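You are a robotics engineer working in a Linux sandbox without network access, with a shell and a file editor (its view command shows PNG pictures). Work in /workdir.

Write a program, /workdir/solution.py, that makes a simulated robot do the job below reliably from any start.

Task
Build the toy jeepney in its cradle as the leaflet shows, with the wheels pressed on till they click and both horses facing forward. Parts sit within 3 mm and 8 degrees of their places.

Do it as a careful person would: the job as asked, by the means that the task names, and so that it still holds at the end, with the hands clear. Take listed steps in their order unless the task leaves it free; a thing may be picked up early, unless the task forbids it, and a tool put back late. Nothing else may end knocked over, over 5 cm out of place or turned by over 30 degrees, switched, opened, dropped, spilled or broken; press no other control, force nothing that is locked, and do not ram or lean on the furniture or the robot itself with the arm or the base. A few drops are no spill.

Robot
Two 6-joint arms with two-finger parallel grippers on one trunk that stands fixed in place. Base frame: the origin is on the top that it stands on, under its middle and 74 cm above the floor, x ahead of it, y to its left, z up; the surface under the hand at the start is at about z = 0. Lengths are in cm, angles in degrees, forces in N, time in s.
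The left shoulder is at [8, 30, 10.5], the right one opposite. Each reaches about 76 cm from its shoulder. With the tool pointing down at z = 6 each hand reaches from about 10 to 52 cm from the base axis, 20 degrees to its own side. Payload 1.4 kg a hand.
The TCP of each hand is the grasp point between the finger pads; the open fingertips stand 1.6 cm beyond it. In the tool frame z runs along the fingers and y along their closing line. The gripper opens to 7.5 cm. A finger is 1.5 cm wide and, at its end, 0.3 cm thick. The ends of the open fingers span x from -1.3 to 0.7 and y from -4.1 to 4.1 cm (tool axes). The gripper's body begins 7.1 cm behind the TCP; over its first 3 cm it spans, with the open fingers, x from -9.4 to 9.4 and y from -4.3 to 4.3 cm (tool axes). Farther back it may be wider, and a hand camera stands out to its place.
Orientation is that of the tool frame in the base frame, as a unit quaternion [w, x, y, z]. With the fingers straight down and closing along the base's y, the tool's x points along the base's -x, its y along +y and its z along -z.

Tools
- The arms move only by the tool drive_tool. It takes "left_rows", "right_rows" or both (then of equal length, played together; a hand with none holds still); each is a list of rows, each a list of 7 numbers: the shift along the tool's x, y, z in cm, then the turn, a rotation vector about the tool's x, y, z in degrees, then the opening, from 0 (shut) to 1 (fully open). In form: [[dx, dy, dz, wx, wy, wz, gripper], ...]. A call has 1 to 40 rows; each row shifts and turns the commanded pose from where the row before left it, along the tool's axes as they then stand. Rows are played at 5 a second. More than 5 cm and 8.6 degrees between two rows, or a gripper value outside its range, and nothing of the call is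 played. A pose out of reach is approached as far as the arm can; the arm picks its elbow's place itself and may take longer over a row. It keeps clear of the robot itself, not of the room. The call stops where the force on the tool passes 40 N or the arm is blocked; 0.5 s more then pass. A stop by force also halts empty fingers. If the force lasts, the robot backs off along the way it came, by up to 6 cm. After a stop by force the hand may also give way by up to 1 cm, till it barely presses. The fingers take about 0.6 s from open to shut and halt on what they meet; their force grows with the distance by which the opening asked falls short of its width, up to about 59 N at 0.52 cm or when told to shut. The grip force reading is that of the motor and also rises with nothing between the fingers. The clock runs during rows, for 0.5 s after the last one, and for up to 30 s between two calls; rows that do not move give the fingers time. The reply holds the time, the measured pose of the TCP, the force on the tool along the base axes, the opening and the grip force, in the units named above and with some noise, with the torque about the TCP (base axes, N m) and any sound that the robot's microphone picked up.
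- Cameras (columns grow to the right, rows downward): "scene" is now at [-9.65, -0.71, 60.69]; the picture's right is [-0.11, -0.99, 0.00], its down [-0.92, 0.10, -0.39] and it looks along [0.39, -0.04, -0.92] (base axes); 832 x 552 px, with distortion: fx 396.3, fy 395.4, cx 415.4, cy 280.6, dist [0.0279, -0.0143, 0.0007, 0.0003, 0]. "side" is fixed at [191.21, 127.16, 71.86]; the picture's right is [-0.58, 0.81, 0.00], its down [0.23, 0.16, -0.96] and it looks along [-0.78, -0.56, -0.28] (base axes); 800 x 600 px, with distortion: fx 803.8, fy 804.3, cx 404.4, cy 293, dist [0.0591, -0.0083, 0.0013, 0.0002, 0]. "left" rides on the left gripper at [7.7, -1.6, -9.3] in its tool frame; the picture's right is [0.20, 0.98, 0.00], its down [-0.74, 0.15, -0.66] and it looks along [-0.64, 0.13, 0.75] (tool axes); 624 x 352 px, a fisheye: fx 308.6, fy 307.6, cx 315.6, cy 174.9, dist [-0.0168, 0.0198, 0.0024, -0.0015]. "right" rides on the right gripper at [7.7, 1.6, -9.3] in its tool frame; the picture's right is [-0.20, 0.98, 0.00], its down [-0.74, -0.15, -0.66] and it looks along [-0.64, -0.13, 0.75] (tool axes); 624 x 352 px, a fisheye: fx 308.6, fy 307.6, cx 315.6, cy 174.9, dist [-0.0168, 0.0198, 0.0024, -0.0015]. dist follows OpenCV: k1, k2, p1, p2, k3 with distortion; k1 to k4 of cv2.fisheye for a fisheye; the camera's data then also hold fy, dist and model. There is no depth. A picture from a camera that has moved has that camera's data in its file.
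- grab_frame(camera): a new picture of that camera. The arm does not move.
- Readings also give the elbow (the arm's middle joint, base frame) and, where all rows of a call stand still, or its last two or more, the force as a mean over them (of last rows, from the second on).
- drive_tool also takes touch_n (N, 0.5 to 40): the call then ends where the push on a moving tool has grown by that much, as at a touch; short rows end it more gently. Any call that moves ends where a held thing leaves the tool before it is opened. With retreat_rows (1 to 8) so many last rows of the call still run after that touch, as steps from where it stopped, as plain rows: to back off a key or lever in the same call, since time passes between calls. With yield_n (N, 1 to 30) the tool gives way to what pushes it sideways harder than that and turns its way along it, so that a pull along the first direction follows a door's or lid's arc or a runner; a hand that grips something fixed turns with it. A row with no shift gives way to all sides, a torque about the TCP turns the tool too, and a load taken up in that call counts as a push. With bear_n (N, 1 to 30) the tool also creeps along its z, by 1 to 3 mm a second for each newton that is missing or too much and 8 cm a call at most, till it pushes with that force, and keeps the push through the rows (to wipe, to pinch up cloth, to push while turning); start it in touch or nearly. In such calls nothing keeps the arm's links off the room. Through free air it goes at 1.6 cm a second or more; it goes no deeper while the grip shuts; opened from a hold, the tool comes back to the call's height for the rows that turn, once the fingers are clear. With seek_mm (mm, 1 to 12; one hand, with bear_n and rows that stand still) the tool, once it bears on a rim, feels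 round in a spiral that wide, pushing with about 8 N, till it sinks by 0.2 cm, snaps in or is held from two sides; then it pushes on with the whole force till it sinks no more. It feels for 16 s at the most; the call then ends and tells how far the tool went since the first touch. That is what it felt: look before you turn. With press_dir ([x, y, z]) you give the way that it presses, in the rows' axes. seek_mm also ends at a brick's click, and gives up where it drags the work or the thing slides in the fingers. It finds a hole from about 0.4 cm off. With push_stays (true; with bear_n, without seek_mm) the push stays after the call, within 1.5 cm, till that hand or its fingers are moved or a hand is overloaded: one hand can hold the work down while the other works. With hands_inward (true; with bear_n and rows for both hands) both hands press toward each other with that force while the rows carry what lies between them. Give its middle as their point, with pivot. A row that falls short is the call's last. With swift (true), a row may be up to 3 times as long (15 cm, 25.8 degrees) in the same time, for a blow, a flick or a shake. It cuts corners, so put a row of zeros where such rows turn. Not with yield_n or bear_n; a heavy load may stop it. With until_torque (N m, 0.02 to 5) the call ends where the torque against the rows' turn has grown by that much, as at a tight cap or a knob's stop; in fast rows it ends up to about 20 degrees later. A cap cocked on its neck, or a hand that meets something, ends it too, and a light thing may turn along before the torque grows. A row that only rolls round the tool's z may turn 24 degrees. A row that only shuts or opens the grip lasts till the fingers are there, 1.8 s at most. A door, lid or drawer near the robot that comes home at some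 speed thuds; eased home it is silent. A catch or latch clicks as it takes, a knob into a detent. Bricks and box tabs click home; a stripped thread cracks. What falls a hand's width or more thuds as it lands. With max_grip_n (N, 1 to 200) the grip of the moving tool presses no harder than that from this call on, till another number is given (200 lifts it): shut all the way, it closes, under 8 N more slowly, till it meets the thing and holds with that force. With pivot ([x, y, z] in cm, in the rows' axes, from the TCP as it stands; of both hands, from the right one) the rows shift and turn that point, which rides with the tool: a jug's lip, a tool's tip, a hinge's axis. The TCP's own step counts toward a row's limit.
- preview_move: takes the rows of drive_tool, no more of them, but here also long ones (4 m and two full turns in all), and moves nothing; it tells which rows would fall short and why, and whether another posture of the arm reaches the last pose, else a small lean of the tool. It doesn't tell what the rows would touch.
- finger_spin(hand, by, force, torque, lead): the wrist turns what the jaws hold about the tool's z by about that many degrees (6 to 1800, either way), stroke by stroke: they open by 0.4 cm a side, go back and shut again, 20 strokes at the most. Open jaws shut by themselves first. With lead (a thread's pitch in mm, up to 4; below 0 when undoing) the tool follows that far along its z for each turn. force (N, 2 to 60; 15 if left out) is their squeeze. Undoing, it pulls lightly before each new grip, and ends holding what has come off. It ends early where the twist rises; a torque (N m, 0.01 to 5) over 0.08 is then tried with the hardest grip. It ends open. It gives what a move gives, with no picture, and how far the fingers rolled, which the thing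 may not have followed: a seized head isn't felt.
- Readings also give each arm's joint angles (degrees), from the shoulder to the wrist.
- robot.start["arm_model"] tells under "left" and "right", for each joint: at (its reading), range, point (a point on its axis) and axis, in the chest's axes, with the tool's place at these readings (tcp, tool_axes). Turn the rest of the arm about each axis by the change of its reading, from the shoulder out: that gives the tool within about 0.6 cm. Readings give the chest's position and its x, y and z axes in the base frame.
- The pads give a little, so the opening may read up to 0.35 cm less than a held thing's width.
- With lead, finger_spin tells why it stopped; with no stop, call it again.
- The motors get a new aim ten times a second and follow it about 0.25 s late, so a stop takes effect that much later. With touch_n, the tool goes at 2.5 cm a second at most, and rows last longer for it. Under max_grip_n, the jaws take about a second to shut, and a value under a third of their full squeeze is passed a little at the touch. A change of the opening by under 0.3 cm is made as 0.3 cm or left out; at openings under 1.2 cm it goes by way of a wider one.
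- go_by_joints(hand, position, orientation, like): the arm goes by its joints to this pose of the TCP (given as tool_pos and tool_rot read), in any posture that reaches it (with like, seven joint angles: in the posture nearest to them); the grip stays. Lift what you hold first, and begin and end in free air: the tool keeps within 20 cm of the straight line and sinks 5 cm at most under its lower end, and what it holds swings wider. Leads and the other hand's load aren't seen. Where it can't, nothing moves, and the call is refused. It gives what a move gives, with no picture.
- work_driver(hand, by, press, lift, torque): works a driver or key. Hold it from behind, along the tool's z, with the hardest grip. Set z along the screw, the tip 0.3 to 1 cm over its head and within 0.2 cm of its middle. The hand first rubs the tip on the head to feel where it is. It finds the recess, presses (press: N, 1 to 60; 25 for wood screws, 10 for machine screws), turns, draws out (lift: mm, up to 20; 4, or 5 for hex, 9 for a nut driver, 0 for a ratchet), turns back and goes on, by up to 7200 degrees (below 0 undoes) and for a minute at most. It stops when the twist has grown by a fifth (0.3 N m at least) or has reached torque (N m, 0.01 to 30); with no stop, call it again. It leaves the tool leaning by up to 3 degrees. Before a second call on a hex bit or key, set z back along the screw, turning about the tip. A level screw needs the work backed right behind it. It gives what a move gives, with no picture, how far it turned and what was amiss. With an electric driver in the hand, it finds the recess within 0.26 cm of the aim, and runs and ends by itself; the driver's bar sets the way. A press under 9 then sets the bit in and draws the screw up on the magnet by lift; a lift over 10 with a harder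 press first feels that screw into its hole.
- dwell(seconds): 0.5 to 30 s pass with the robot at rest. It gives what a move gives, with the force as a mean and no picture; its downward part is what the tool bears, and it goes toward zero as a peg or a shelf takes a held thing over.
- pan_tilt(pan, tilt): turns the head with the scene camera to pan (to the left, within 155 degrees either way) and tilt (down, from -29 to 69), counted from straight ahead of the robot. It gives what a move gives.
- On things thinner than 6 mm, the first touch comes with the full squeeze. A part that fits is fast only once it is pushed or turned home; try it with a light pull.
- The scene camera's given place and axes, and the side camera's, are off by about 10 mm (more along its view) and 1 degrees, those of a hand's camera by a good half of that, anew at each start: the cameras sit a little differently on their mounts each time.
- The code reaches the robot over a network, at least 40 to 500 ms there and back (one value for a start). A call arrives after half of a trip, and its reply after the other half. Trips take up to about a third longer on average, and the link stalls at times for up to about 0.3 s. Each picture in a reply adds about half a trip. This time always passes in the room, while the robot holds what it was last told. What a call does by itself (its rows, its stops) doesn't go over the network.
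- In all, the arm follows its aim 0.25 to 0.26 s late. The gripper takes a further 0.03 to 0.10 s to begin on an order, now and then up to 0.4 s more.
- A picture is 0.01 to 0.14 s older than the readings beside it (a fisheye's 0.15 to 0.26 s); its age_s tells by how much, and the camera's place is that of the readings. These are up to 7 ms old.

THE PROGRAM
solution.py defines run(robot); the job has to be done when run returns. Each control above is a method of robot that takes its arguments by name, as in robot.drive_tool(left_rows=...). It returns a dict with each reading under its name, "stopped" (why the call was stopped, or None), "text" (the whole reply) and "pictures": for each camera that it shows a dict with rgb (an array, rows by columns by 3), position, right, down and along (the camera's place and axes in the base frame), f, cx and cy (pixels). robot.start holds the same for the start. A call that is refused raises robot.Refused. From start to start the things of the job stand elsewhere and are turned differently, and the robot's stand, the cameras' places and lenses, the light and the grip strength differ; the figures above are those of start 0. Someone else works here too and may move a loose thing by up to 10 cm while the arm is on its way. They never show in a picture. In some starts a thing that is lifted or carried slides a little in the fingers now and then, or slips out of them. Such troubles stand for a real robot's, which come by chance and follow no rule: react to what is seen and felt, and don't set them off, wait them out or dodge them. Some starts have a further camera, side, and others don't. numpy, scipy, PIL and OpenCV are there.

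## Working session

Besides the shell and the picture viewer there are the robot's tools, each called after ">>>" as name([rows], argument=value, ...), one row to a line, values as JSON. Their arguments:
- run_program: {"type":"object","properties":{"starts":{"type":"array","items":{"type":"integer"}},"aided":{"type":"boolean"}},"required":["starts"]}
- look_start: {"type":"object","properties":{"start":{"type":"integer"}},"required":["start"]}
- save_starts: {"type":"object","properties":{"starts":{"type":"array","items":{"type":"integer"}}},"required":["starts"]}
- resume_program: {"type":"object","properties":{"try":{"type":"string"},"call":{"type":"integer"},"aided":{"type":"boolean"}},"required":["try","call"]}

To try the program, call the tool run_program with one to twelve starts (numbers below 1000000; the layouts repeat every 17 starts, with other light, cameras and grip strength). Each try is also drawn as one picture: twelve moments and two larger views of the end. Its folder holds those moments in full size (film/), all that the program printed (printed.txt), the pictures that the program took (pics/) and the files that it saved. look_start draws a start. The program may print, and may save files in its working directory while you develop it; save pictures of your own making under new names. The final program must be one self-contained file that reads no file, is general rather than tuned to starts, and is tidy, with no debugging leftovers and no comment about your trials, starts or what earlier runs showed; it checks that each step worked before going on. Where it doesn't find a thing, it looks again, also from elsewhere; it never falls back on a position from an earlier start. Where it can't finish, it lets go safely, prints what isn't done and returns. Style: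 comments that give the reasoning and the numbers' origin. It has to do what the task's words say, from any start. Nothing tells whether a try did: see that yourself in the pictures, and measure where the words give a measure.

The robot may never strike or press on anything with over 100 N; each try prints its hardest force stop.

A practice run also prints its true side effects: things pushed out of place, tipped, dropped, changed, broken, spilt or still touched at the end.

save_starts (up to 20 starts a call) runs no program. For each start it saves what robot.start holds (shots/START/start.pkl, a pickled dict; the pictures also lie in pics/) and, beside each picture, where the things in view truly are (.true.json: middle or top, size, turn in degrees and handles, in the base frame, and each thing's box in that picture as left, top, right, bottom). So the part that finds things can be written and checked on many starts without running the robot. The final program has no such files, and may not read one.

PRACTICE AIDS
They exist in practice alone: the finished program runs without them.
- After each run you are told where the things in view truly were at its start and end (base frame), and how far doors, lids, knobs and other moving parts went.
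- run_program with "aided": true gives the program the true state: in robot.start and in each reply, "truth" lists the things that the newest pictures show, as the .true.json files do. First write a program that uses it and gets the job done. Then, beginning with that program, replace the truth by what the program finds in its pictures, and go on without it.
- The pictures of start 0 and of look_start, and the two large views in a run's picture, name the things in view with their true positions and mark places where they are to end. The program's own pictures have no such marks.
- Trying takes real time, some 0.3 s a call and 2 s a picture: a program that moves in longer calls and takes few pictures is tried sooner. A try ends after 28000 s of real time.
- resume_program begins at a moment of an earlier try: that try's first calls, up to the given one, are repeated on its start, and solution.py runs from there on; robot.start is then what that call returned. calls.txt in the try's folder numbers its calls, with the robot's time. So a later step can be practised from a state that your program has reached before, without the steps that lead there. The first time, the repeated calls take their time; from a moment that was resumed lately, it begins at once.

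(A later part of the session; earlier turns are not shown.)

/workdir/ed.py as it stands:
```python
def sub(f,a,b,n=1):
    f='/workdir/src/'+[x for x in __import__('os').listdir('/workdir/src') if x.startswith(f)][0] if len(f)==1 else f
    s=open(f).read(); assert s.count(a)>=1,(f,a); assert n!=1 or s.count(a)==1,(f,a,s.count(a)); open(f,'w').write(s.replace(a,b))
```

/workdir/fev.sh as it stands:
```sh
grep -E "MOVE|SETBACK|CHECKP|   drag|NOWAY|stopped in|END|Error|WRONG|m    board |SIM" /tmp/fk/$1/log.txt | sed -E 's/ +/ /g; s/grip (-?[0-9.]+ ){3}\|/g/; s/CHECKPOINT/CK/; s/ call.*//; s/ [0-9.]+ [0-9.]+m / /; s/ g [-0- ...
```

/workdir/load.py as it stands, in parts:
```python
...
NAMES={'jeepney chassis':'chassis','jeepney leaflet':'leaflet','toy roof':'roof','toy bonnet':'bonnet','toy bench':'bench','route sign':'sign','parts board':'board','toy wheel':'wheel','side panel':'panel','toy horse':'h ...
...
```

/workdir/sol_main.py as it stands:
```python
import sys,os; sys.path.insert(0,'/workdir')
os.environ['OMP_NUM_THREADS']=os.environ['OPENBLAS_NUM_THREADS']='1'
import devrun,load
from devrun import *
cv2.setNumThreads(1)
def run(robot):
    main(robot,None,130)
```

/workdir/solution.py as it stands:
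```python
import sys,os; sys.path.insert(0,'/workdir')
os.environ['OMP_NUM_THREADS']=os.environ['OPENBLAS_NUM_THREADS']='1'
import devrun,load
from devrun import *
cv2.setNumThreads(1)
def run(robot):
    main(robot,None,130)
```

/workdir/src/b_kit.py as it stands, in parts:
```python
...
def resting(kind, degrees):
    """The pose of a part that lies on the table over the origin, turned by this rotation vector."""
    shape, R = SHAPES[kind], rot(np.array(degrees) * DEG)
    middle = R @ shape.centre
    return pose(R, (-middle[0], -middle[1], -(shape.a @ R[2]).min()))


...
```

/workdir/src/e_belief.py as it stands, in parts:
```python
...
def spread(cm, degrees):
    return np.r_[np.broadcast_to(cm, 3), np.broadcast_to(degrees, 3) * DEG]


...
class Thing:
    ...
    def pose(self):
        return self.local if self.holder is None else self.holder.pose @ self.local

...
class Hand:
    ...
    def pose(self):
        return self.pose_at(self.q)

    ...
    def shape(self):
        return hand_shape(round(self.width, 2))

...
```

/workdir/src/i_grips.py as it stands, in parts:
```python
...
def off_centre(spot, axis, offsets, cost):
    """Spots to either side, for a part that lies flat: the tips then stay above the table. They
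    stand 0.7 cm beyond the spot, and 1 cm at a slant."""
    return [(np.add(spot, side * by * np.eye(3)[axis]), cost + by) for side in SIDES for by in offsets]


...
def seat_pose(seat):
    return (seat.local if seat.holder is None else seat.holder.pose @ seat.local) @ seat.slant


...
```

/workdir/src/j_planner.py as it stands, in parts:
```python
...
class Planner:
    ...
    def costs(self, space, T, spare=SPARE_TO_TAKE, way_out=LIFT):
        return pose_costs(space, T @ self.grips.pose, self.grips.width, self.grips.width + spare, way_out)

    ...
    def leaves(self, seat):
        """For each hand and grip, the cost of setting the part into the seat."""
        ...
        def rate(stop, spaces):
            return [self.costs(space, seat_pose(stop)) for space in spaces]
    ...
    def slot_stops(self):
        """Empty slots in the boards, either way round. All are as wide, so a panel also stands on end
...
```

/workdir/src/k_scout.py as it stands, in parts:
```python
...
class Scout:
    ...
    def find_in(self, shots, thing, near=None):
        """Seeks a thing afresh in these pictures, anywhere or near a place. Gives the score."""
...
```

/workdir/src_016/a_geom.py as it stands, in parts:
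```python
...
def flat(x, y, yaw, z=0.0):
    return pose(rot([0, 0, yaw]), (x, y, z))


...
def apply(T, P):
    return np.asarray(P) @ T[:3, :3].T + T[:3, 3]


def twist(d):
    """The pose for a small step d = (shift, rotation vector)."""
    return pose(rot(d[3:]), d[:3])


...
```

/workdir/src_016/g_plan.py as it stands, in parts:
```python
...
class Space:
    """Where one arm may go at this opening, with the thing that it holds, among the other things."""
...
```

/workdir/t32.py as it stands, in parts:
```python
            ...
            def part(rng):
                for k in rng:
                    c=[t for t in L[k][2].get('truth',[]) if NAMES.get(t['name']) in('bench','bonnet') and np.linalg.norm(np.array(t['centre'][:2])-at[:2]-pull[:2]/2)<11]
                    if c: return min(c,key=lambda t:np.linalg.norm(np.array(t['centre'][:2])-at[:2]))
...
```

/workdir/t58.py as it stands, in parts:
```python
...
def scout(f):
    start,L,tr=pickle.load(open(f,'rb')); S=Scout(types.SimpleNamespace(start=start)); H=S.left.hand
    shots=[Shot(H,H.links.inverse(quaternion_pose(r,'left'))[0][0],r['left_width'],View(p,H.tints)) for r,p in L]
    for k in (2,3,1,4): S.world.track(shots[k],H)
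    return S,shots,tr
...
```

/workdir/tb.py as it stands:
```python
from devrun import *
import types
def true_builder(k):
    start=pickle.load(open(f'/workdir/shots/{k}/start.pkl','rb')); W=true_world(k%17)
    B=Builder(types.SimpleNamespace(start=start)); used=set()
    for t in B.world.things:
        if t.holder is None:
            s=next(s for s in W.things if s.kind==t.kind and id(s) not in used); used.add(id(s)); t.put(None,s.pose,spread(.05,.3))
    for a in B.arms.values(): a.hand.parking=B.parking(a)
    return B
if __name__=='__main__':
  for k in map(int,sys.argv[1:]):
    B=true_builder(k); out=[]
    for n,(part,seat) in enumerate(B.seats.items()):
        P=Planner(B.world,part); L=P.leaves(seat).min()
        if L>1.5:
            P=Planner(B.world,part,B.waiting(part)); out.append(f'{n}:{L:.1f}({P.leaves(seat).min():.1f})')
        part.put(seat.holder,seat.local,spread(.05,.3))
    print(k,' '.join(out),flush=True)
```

```bash
cd /workdir; grep -n "MOVE wheel\|fit wheel\|SIM\|snap\|SETB" /tmp/fk/25/log.txt | cut -c1-170; grep -n -A8 "def wheel_solids" src/b_kit.py
```

```text
48:  23   33.0   0.5m MOVE wheel left cost 1.5 grip -0.23 0.05 0.87 | -119.3 119.3 -15.7 skew 0 0 0 to chassis
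69:  40   58.8   0.6m l rows 4  lag 3.85 0.94 -0.58 | -2.3 7.5 0.7 F 11 11 0 w 4.34  heard: snap
75:  43   62.6   1.2m MOVE wheel left cost 9.0 grip 0.00 -0.25 0.81 | -116.4 116.4 20.5 skew 0 0 0 to left board
99:  59   83.0   1.3m MOVE wheel left cost 2.2 grip -0.23 0.05 0.87 | -119.3 119.3 -15.7 skew 0 0 0 to chassis
120:  76  105.2   1.4m l rows 4  lag 3.96 0.64 -0.33 | -1.5 7.1 0.6 F 12 12 0 w 4.34  heard: snap
126:  79  109.0   1.5m MOVE wheel left cost 0.5 grip -0.00 0.05 0.90 | -127.3 127.3 -0.0 skew 0 0 0 to chassis
138:   SIM slip wheel (90, 0, 0)
140:  90  127.8   1.6m    SETBACK a part slipped out of the fingers
144:  93  131.0   1.6m   fit wheel 32 16 56 1.05/14.0
145:  93  131.0   2.3m MOVE wheel left cost 22.9 grip 0.10 1.40 0.03 | 89.4 -11.8 11.8 skew 0 0 0 to table
175: 114  160.3   3.3m MOVE wheel right cost 24.2 grip 0.07 1.40 -0.07 | 84.9 35.2 -35.2 skew 0 0 0 to table
206: 136  199.5   4.3m MOVE wheel right cost 24.4 grip 0.10 1.40 0.00 | 90.0 -0.0 -0.0 skew 0 0 0 to table
229:   SIM slip wheel (90, 0, 0)
230:   SIM HIT wheel -0.5
232: 154  224.6   4.4m    SETBACK a part slipped out of the fingers
237: 158  237.7   4.5m   fit wheel 10 6 -118 1.04/14.3
238: 158  237.7   5.1m MOVE wheel left cost 15.7 grip -0.13 -1.25 -0.48 | -49.0 -27.4 -76.9 skew 0 0 0 to right board
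266: 178  274.3   5.2m MOVE wheel left cost 0.2 grip -0.23 0.21 -0.87 | -4.0 19.6 -90.5 skew 0 0 0 to chassis
287: 194  302.6   5.4m l rows 4  lag 4.65 -0.07 -0.64 | -0.7 10.7 -2.0 F -13 -13 0 w 4.34  heard: snap
293: 197  306.4   5.5m MOVE wheel left cost 1.2 grip 0.00 0.05 0.90 | -127.3 127.3 0.0 skew 0 0 0 to chassis
314: 214  328.4   5.6m l rows 4  lag 3.69 0.03 -0.75 | -0.6 7.6 -1.3 F -11 -11 0 w 4.34  heard: snap
81:def wheel_solids():
82-    shoulders = [rod((0, 0), 2.18, 1, s * 0.5, s * 0.67, BLACK, 1.92, 24) for s in SIDES]
83-    return [rod((0, 0), 2.18, 1, -0.5, 0.5, BLACK, sides=24), *shoulders,
84-            rod((0, 0), 1.33, 1, 0.67, 0.7, YELLOW, sides=16), rod((0, 0), 0.79, 1, 0.7, 0.73, CHROME)]
85-
86-
87-def horse_solids():
88-    outlines = [[(-1.05, 0.55), (-0.6, 0.55), (-0.6, 1.4), (-1.05, 1.4)],      # forelegs
89-                [(0.5, 0.55), (0.9, 0.55), (0.9, 1.4), (0.5, 1.4)],            # hind legs
```

```bash
cd /workdir; sed -n '/^def rough_step/,$p' src/c_vision.py
```

```text
def rough_step(view, scene, cov, rng):
    """Searches within `cov` for the step that best brings the colours to their sides of the edges.
    Gives the step, its merit (0..1) and the width (px) of the edges that were used."""
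    edges = Edges(view, scene, 3, most=130)
    use = edges.plain
    if use.sum() < 6:
        return np.zeros(6), 0, 0
    pixels, normal, flow, (inner, outer) = edges.pixels[use], edges.normal[use], edges.flow[use], edges.colour[:, use]
    blur = int(np.clip(min(edges.doubt(cov) / 3, pixels.std(0).mean() / 5), 1, 5))
    mean, spread, stiffness = np.zeros(6), 2 * cov, np.linalg.inv(cov)
    for count in (400, 150, 150, 150, 150):
        steps = np.vstack([mean, mean + rng.standard_normal((count, 6)) @ np.linalg.cholesky(spread).T])
        moved = pixels + (steps @ flow.reshape(-1, 6).T).reshape(len(steps), -1, 2)
        merit = (view.suits(moved - (blur + 0.5) * normal, inner, blur) *
                 view.suits(moved + (blur + 0.5) * normal, outer, blur)) @ edges.trust[use] / edges.trust[use].sum()
        best = steps[np.argsort(0.001 * ((steps @ stiffness) * steps).sum(1) - merit)[:20]]
        mean, spread = best.mean(0), 0.8 * np.cov(best.T) + 0.2 * spread
    return best[0], merit.max(), blur


class Match:
    """The pose of a scene's first thing, which is expected there within the covariance `cov`."""
    LEAST = 10          # edge points needed to say anything
    EDGE_ERROR = 0.6    # px; neighbouring points share their errors, so at most 40 count in full

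    def __init__(self, view, scene, cov):
        (shape, start), others = scene[0], scene[1:]
        self.pose, self.score, self.length = start, 0, 0
        edges = Edges(view, scene, 3)
        if len(edges.pixels) < self.LEAST:
            return
        doubt, rng, scale = edges.doubt(cov), np.random.default_rng(0), 1
        if edges.length < 15 + 4 * doubt:       # a scrap of a thing fits in too many places
            return
        while doubt * scale > 2.5:
            step, _, blur = rough_step(view, [(shape, self.pose)] + others, cov * scale ** 2, rng)
            self.pose, scale = self.pose @ twist(step), min(scale / 3, 1.5 * blur / doubt)

        # Rounded edges and errors of the shapes come to about 0.5 mm, which is a pixel at 14 cm.
        stiffness = np.linalg.inv(cov)
        coarse = np.clip(14 / np.median(np.linalg.norm(apply(start, edges.points), axis=1)), 1, 2)
        for reach in coarse * np.array((5, 3.5, 2.5) if doubt > 1.2 else (3.5, 2.5)):
            if self.pose is not start:
                edges = Edges(view, [(shape, self.pose)] + others, 3)
            if len(edges.pixels) < self.LEAST:
                return
            offset, quality = edges.find(view, reach)
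            weight = quality * np.sqrt(edges.trust)
            weight *= min(1, 40 / (weight.sum() + 1e-9)) / (coarse * self.EDGE_ERROR) ** 2
            so_far, step = untwist(inv(start) @ self.pose), np.zeros(6)
            for _ in range(5):
                robust = weight / (1 + (3 * (offset - edges.across @ step) / reach) ** 2) ** 2
                self.info = (edges.across.T * robust) @ edges.across
                step = np.linalg.solve(self.info + stiffness, edges.across.T @ (robust * offset) - stiffness @ so_far)
            self.pose = self.pose @ twist(step)
        fits = quality * np.exp(-((offset - edges.across @ step) / coarse) ** 2 / 2)
        self.step = untwist(inv(start) @ self.pose)
        self.surprise = np.sqrt(self.step @ stiffness @ self.step)      # in standard deviations
        self.score = np.average(fits, weights=edges.trust)
        self.length = edges.length

    @property
    def evidence(self):
        """Edges that are laid anywhere on a busy picture score up to about 0.25."""
        return (self.score - 0.25) * np.sqrt(self.length)

    @property
    def amount(self):
        """How much of the picture it explains. A wrong pose may score well by hiding most of its edges."""
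        return (self.score - 0.25) * self.length
```

```bash
cd /workdir; export OMP_NUM_THREADS=1 OPENBLAS_NUM_THREADS=1; python - <<'E'
from ed import sub
sub('f','''            half_turn = thing.kind in LOOK_ALIKE_TURNED and rest[2, 2] > 0.9
''','''            half_turn, turned = thing.kind in LOOK_ALIKE_TURNED and rest[2, 2] > 0.9, []
''')
sub('f','''                tries.append((merit, inv(camera) @ T @ twist(step), cov, rest))
        matches = []
        for _, T, cov, rest in sorted(tries, key=lambda t: -t[0])[:4]:
''','''                turned.append((merit, inv(camera) @ T @ twist(step), cov, rest))
            tries += sorted(turned, key=lambda t: -t[0])[:4]
        matches = []
        for _, T, cov, rest in tries:
''')
E
cat t58.py; ls sv | tr '\n' ' '
```

```text
import sys,glob,types
from load import *
def scout(f):
    start,L,tr=pickle.load(open(f,'rb')); S=Scout(types.SimpleNamespace(start=start)); H=S.left.hand
    shots=[Shot(H,H.links.inverse(quaternion_pose(r,'left'))[0][0],r['left_width'],View(p,H.tints)) for r,p in L]
    for k in (2,3,1,4): S.world.track(shots[k],H)
    return S,shots,tr
if __name__=='__main__':
  for f in sorted(glob.glob('sv/*.pkl'))[int(sys.argv[1])::int(sys.argv[2])]:
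    S,shots,tr=scout(f); t0=time.time()
    sc=[S.find_in(shots,t) for t in (S.chassis,*S.boards.values())]
    ch=[t for t in tr if 'chassis' in t['name']][0]; C=flat(*ch['centre'][:2],ch['yaw']*DEG)
    lf=[t for t in tr if 'leaflet' in t['name']]
    s=S.find_in(shots,S.leaflet); T=inv(S.chassis.pose)@S.leaflet.pose if s else np.eye(4)
    print(f[3:-4],np.array(sc),f'leaflet {s:.2f}',T[:2,3].round(1),round(yaw_of(T)/DEG),'true',lf and apply(inv(C),lf[0]['centre'])[:2].round(1),flush=True)
011_0.pkl 011_1.pkl 011_10.pkl 011_13.pkl 011_16.pkl 011_2.pkl 011_3.pkl 011_4.pkl 011_5.pkl 011_6.pkl 011_7.pkl 011_8.pkl 012_17.pkl 012_18.pkl 012_19.pkl 012_20.pkl 012_21.pkl 012_22.pkl 012_25.pkl 012_26.pkl 012_30.pkl 012_31.pkl 012_33.pkl 012_37.pkl 013_34.pkl 013_35.pkl 013_36.pkl 013_38.pkl 013_39.pkl 013_41.pkl 013_42.pkl 013_43.pkl 013_47.pkl 013_48.pkl 013_50.pkl 013_54.pkl 
```

```bash
cd /workdir; export OMP_NUM_THREADS=1 OPENBLAS_NUM_THREADS=1; cat > t94.py <<'E'
from t58 import *
for f in sorted(glob.glob('sv/01[23]*.pkl'))[::2]:
    S,shots,tr=scout(f); t0=time.time(); out=[]
    for t in (S.chassis,*S.boards.values(),S.leaflet): S.find_in(shots,t)
    for t in S.loose:
        s=S.find_in(shots,t); c=[x for x in tr if NAMES.get(x['name'])==t.kind]
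        e=min([np.linalg.norm(apply(t.pose,t.shape.centre)[:2]-x['centre'][:2]) for x in c],default=-1) if s else -2
        out.append(f"{t.kind[:3]} {s:.2f} {e:.1f}{'T' if s and t.tumbled else ''}")
    print(f[3:-4],' | '.join(out),f'{time.time()-t0:.0f}s',flush=True)
E
(SRC=src_016 timeout 570 python t94.py > /tmp/a.txt 2>&1 & timeout 570 python t94.py > /tmp/b.txt 2>&1; wait); paste -d'\n' /tmp/a.txt /tmp/b.txt
```

```text
012_17 roo 0.53 0.6 | bon 0.69 1.0 | ben 0.90 0.9 | ben 0.91 0.7 | sig 0.92 0.7 20s
012_17 roo 0.53 0.6 | bon 0.69 1.0 | ben 0.90 0.9 | ben 0.91 0.7 | sig 0.92 0.7 22s
012_19 roo 0.66 0.4 | bon 0.76 0.4 | ben 0.71 0.4 | ben 0.95 0.4 | sig 0.94 0.4 18s
012_19 roo 0.66 0.4 | bon 0.76 0.4 | ben 0.72 0.4 | ben 0.95 0.4 | sig 0.94 0.4 18s
012_21 roo 0.54 0.8 | bon 0.62 0.8 | ben 0.63 0.6 | ben 0.52 0.7 | sig 0.77 0.5 20s
012_21 roo 0.54 0.8 | bon 0.62 0.8 | ben 0.63 0.6 | ben 0.52 0.7 | sig 0.77 0.5 25s
012_25 roo 0.56 0.1 | bon 0.80 0.2 | ben 0.87 0.2 | ben 0.78 0.2 | sig 0.98 0.1 18s
012_25 roo 0.56 0.1 | bon 0.80 0.2 | ben 0.87 0.2 | ben 0.85 0.2 | sig 0.95 0.1 18s
012_30 roo 0.51 0.6 | bon 0.75 0.4 | ben 0.90 0.2 | ben 0.67 0.2 | sig 0.91 0.5T 16s
012_30 roo 0.51 0.6 | bon 0.75 0.4 | ben 0.91 0.2 | ben 0.68 0.3 | sig 0.90 0.5T 18s
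012_33 roo 0.49 1.3 | bon 0.72 0.5 | ben 0.97 0.3 | ben 0.80 0.6 | sig 0.92 0.9 13s
012_33 roo 0.49 1.3 | bon 0.72 0.5 | ben 0.97 0.3 | ben 0.80 0.6 | sig 0.92 0.9 16s
013_34 roo 0.47 0.5 | bon 0.76 0.9 | ben 0.84 0.7 | ben 0.85 0.5 | sig 0.00 -2.0 17s
013_34 roo 0.47 0.5 | bon 0.76 0.9 | ben 0.84 0.7 | ben 0.86 0.5 | sig 0.00 -2.0 19s
013_36 roo 0.67 0.6 | bon 0.84 0.7 | ben 0.77 0.6 | ben 0.99 0.7 | sig 0.96 0.4 19s
013_36 roo 0.67 0.6 | bon 0.84 0.7 | ben 0.77 0.6 | ben 0.99 0.7 | sig 0.96 0.4 21s
013_39 roo 0.54 0.4 | bon 0.88 0.3 | ben 0.98 0.5 | ben 0.87 0.5 | sig 0.98 0.6 17s
013_39 roo 0.54 0.4 | bon 0.88 0.3 | ben 0.98 0.5 | ben 0.89 0.5 | sig 1.00 0.6 21s
013_42 roo 0.52 0.1 | bon 0.68 0.1 | ben 0.88 0.2 | ben 0.78 0.1 | sig 0.63 18.8 19s
013_42 roo 0.52 0.1 | bon 0.68 0.1 | ben 0.88 0.2 | ben 0.78 0.1 | sig 0.63 18.8 18s
013_47 roo 0.57 0.5 | bon 0.83 0.4 | ben 0.78 0.3 | ben 0.61 0.2 | sig 0.85 0.4T 16s
013_47 roo 0.57 0.5 | bon 0.83 0.4 | ben 0.78 0.3 | ben 0.61 0.2 | sig 0.85 0.4T 16s
013_50 roo 0.52 1.0 | bon 0.79 0.6 | ben 0.94 0.5 | ben 0.83 0.5 | sig 0.94 0.7 14s
013_50 roo 0.52 1.0 | bon 0.79 0.6 | ben 0.94 0.5 | ben 0.83 0.5 | sig 0.95 0.7 16s
```

```bash
cd /workdir; export OMP_NUM_THREADS=1 OPENBLAS_NUM_THREADS=1; (FORCE="wheel 1" timeout 570 python fake.py 25 "steps=[0]" > /tmp/a.txt 2>&1 & FORCE="wheel 2" timeout 570 python fake.py 1 "steps=[0]" > /tmp/b.txt 2>&1; wait); cut -c1-400 /tmp/a.txt /tmp/b.txt; for k in 25 1; do bash fev.sh $k | fold -w 200; grep "fit wheel" /tmp/fk/$k/log.txt; done; cp sol_main.py solution.py; rm -rf src_017; cp -r src src_017
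```

```text
1 MISSING wheel,wheel,bench,panel,horse,wheel,bench,panel,horse,windscreen,bonnet,roof,sign 106s robot 97s rss 325MB 46:forced wheel (-90, 0, 0)
[0] 23 wheel L 1.5 >chassis; SIM forced wheel (90, 0, 0); 32 ! a part slipped out of the fingers; 35 wheel L 22.6 >table; 56 wheel L 24.1 >table; 77 wheel L 23.9 >table; 98 wheel L 24.1 >table; 119 wh
eel L 23.9 >table; 140 wheel R 24.0 >table; 162 wheel R 23.9 >table; 183 wheel R 24.1 >table; 204 wheel L 23.9 >table; 226 wheel L 24.0 >table; 247 wheel L 23.9 >table; 268 wheel L 24.0 >table; 289 wh
eel L 23.8 >table;
  35   52.2   0.7m   fit wheel 42 25 -31 1.05/17.1
[0] 23 wheel L 9.0 >table; SIM forced wheel (-90, 0, 0); 32 ! a part slipped out of the fingers; 41 wheel L 0.5 >chassis;END real 106.15820980072021 cpu 103.640344834;
  35   57.8   1.6m   fit wheel 10 -22 -45 0.40/1.9
  39   67.4   1.6m   fit wheel 39 52 -68 0.93/4.1
```

```bash
cd /workdir; export OMP_NUM_THREADS=1 OPENBLAS_NUM_THREADS=1; pkill -f fake.py; cat > t95.py <<'E'
from tb import *
B=true_builder(8); part=list(B.seats)[0]; seat=B.seats[part]; H=B.left.hand
part.put(None,flat(42,25,0)@resting('wheel',(90,0,0)),spread(.05,.3))
P=Planner(B.world,part); bare=Space(B.world,H,OPEN,B.world.things,other_parked=True); G=P.grips
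def fam(c): return c.reshape(-1,G.size).min(1)
def best(stance):
    return np.min([fam(P.costs(bare,flat(x,y,a)@stance)) for x,y in((42,25),(30,55),(35,30)) for a in np.arange(0,360,24)*DEG],0)
ly,st=best(resting('wheel',(90,0,0))),best(resting('wheel',(0,0,0))); lv=fam(P.leaves(seat)[0]); tk=fam(P.take[0])
sl=np.min([fam(P.costs(P.spaces[0],seat_pose(s))) for s,_ in P.slot_stops()],0)
for k,T in enumerate(G.pose[::G.size]):
    if np.isfinite(ly[k]) and (abs(T[1,2])<.85): print('pad',apply(T,PAD).round(1),f'z.y {np.degrees(np.arcsin(T[1,2])):.0f} x.y {T[1,0]:.1f} take {tk[k]:.1f} lying {ly[k]:.1f} standing {st[k]:.1f} slot {sl[k]:.1f} seat {lv[k]:.1f}')
print()
for k,T in enumerate(G.pose[::G.size]):
    if np.isfinite(st[k]) and (T[1,2]<-.4) and apply(T,PAD)[1]>.3: print('pad',apply(T,PAD).round(1),f'z.y {np.degrees(np.arcsin(T[1,2])):.0f} x.y {T[1,0]:.1f} take {tk[k]:.1f} lying {ly[k]:.1f} standing {st[k]:.1f} slot {sl[k]:.1f} seat {lv[k]:.1f}')
E
python t95.py | sort -u
```

```text
pad [0.  0.5 0. ] z.y -30 x.y -0.9 take inf lying inf standing 0.5 slot inf seat 1.1
pad [0.  0.5 0. ] z.y -30 x.y 0.9 take inf lying inf standing 0.5 slot 0.5 seat inf
pad [0.  0.5 0. ] z.y -40 x.y -0.8 take inf lying 2.9 standing 1.0 slot inf seat inf
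pad [0.  0.5 0. ] z.y -40 x.y 0.8 take inf lying inf standing 1.0 slot inf seat inf
pad [0.  0.5 0. ] z.y -50 x.y -0.6 take inf lying 1.5 standing inf slot inf seat inf
pad [0.  0.5 0. ] z.y -50 x.y 0.6 take inf lying 2.3 standing 1.5 slot inf seat inf
```

```bash
cd /workdir; export OMP_NUM_THREADS=1 OPENBLAS_NUM_THREADS=1; python - <<'E'
from ed import sub
sub('i','''EDGES = {
''','''EDGES = {
    "wheel": [(0, 4.36, off_centre((0, 0, 0), 1, [0.8], 1.5))],
''')
sub('j','''            onward = np.minimum(last, extra + (up + (down + last[:, None, None]).min(0)).min((1, 2)))
            total = self.take + down + onward[:, None, None]
            k = total.min((1, 2)).argmin()
            if exact[k] or np.isinf(total[k].min()):
                return self.best(total[k], stops[k])
            work[k], exact[k] = rate(stops[k], self.spaces), True
''','''            by_way_of = down + last[:, None, None]
            onward = np.minimum(last, extra + (up + by_way_of.min(0)).min((1, 2)))
            total = self.take + down + onward[:, None, None]
            first = total.min((1, 2)).argmin()
            k = (up[first] + by_way_of).min((1, 2)).argmin() if exact[first] and onward[first] < last[first] else first
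            if exact[k] or np.isinf(total[first].min()):
                return self.best(total[first], stops[first])
            work[k], exact[k] = rate(stops[k], self.spaces), True
''')
E
(FORCE="wheel 1" timeout 570 python fake.py 25 "steps=[0]" > /tmp/a.txt 2>&1 & (FORCE="wheel 1" timeout 280 python fake.py 1 "steps=[0]";  FORCE="horse 1" timeout 280 python fake.py 7 "steps=[7,12]") > /tmp/b.txt 2>&1; wait); cut -c1-400 /tmp/a.txt /tmp/b.txt; for k in 25 1 7; do bash fev.sh $k | fold -w 200; done
```

```text
25 MISSING wheel,wheel,bench,panel,horse,wheel,bench,panel,horse,windscreen,bonnet,roof,sign 163s robot 163s rss 331MB 47:forced wheel (90, 0, 0)
1 MISSING wheel,wheel,bench,panel,horse,wheel,bench,panel,horse,windscreen,bonnet,roof,sign 88s robot 97s rss 326MB 46:forced wheel (90, 0, 0)
[0] 23 wheel L 1.5 >chassis; SIM forced wheel (90, 0, 0); 32 ! a part slipped out of the fingers; 35 wheel L 22.6 >table; 56 wheel R 17.9 >table; 78 wheel L 0.5 >chassis;END real 163.07301235198975 cp
u 159.728646788;
[0] 23 wheel L 9.0 >table; SIM forced wheel (90, 0, 0); 32 ! a part slipped out of the fingers; 41 wheel L 0.5 >chassis;END real 87.547616481781 cpu 85.526359288;
[7] 24 bonnet L 5.2 sk -5 -0 30 >chassis;[12] 43 horse L 0.4 >bonnet; SIM forced horse (90, 0, 0); 52 ! a part slipped out of the fingers; 90 ! the horse was not found; 108 horse L 22.1 >table; 118 ! 
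the fingers did not close on the horse; 118 horse R 23.8 >table; 140 horse R 23.1 >table; 150 ! the fingers did not close on the horse; 159 horse R 25.9 sk 3 0 -20 >table; 169 ! the fingers did not cl
ose on the horse;
```

```bash
cd /workdir; pkill -f fake.py; rm -rf src_017; cp -r src src_017; cp sol_main.py solution.py; rm -f STOP; df -h /workdir | tail -1; du -sh runs
```

```text
/dev/vda        252G   22G   60G  27% /
18G	runs
```

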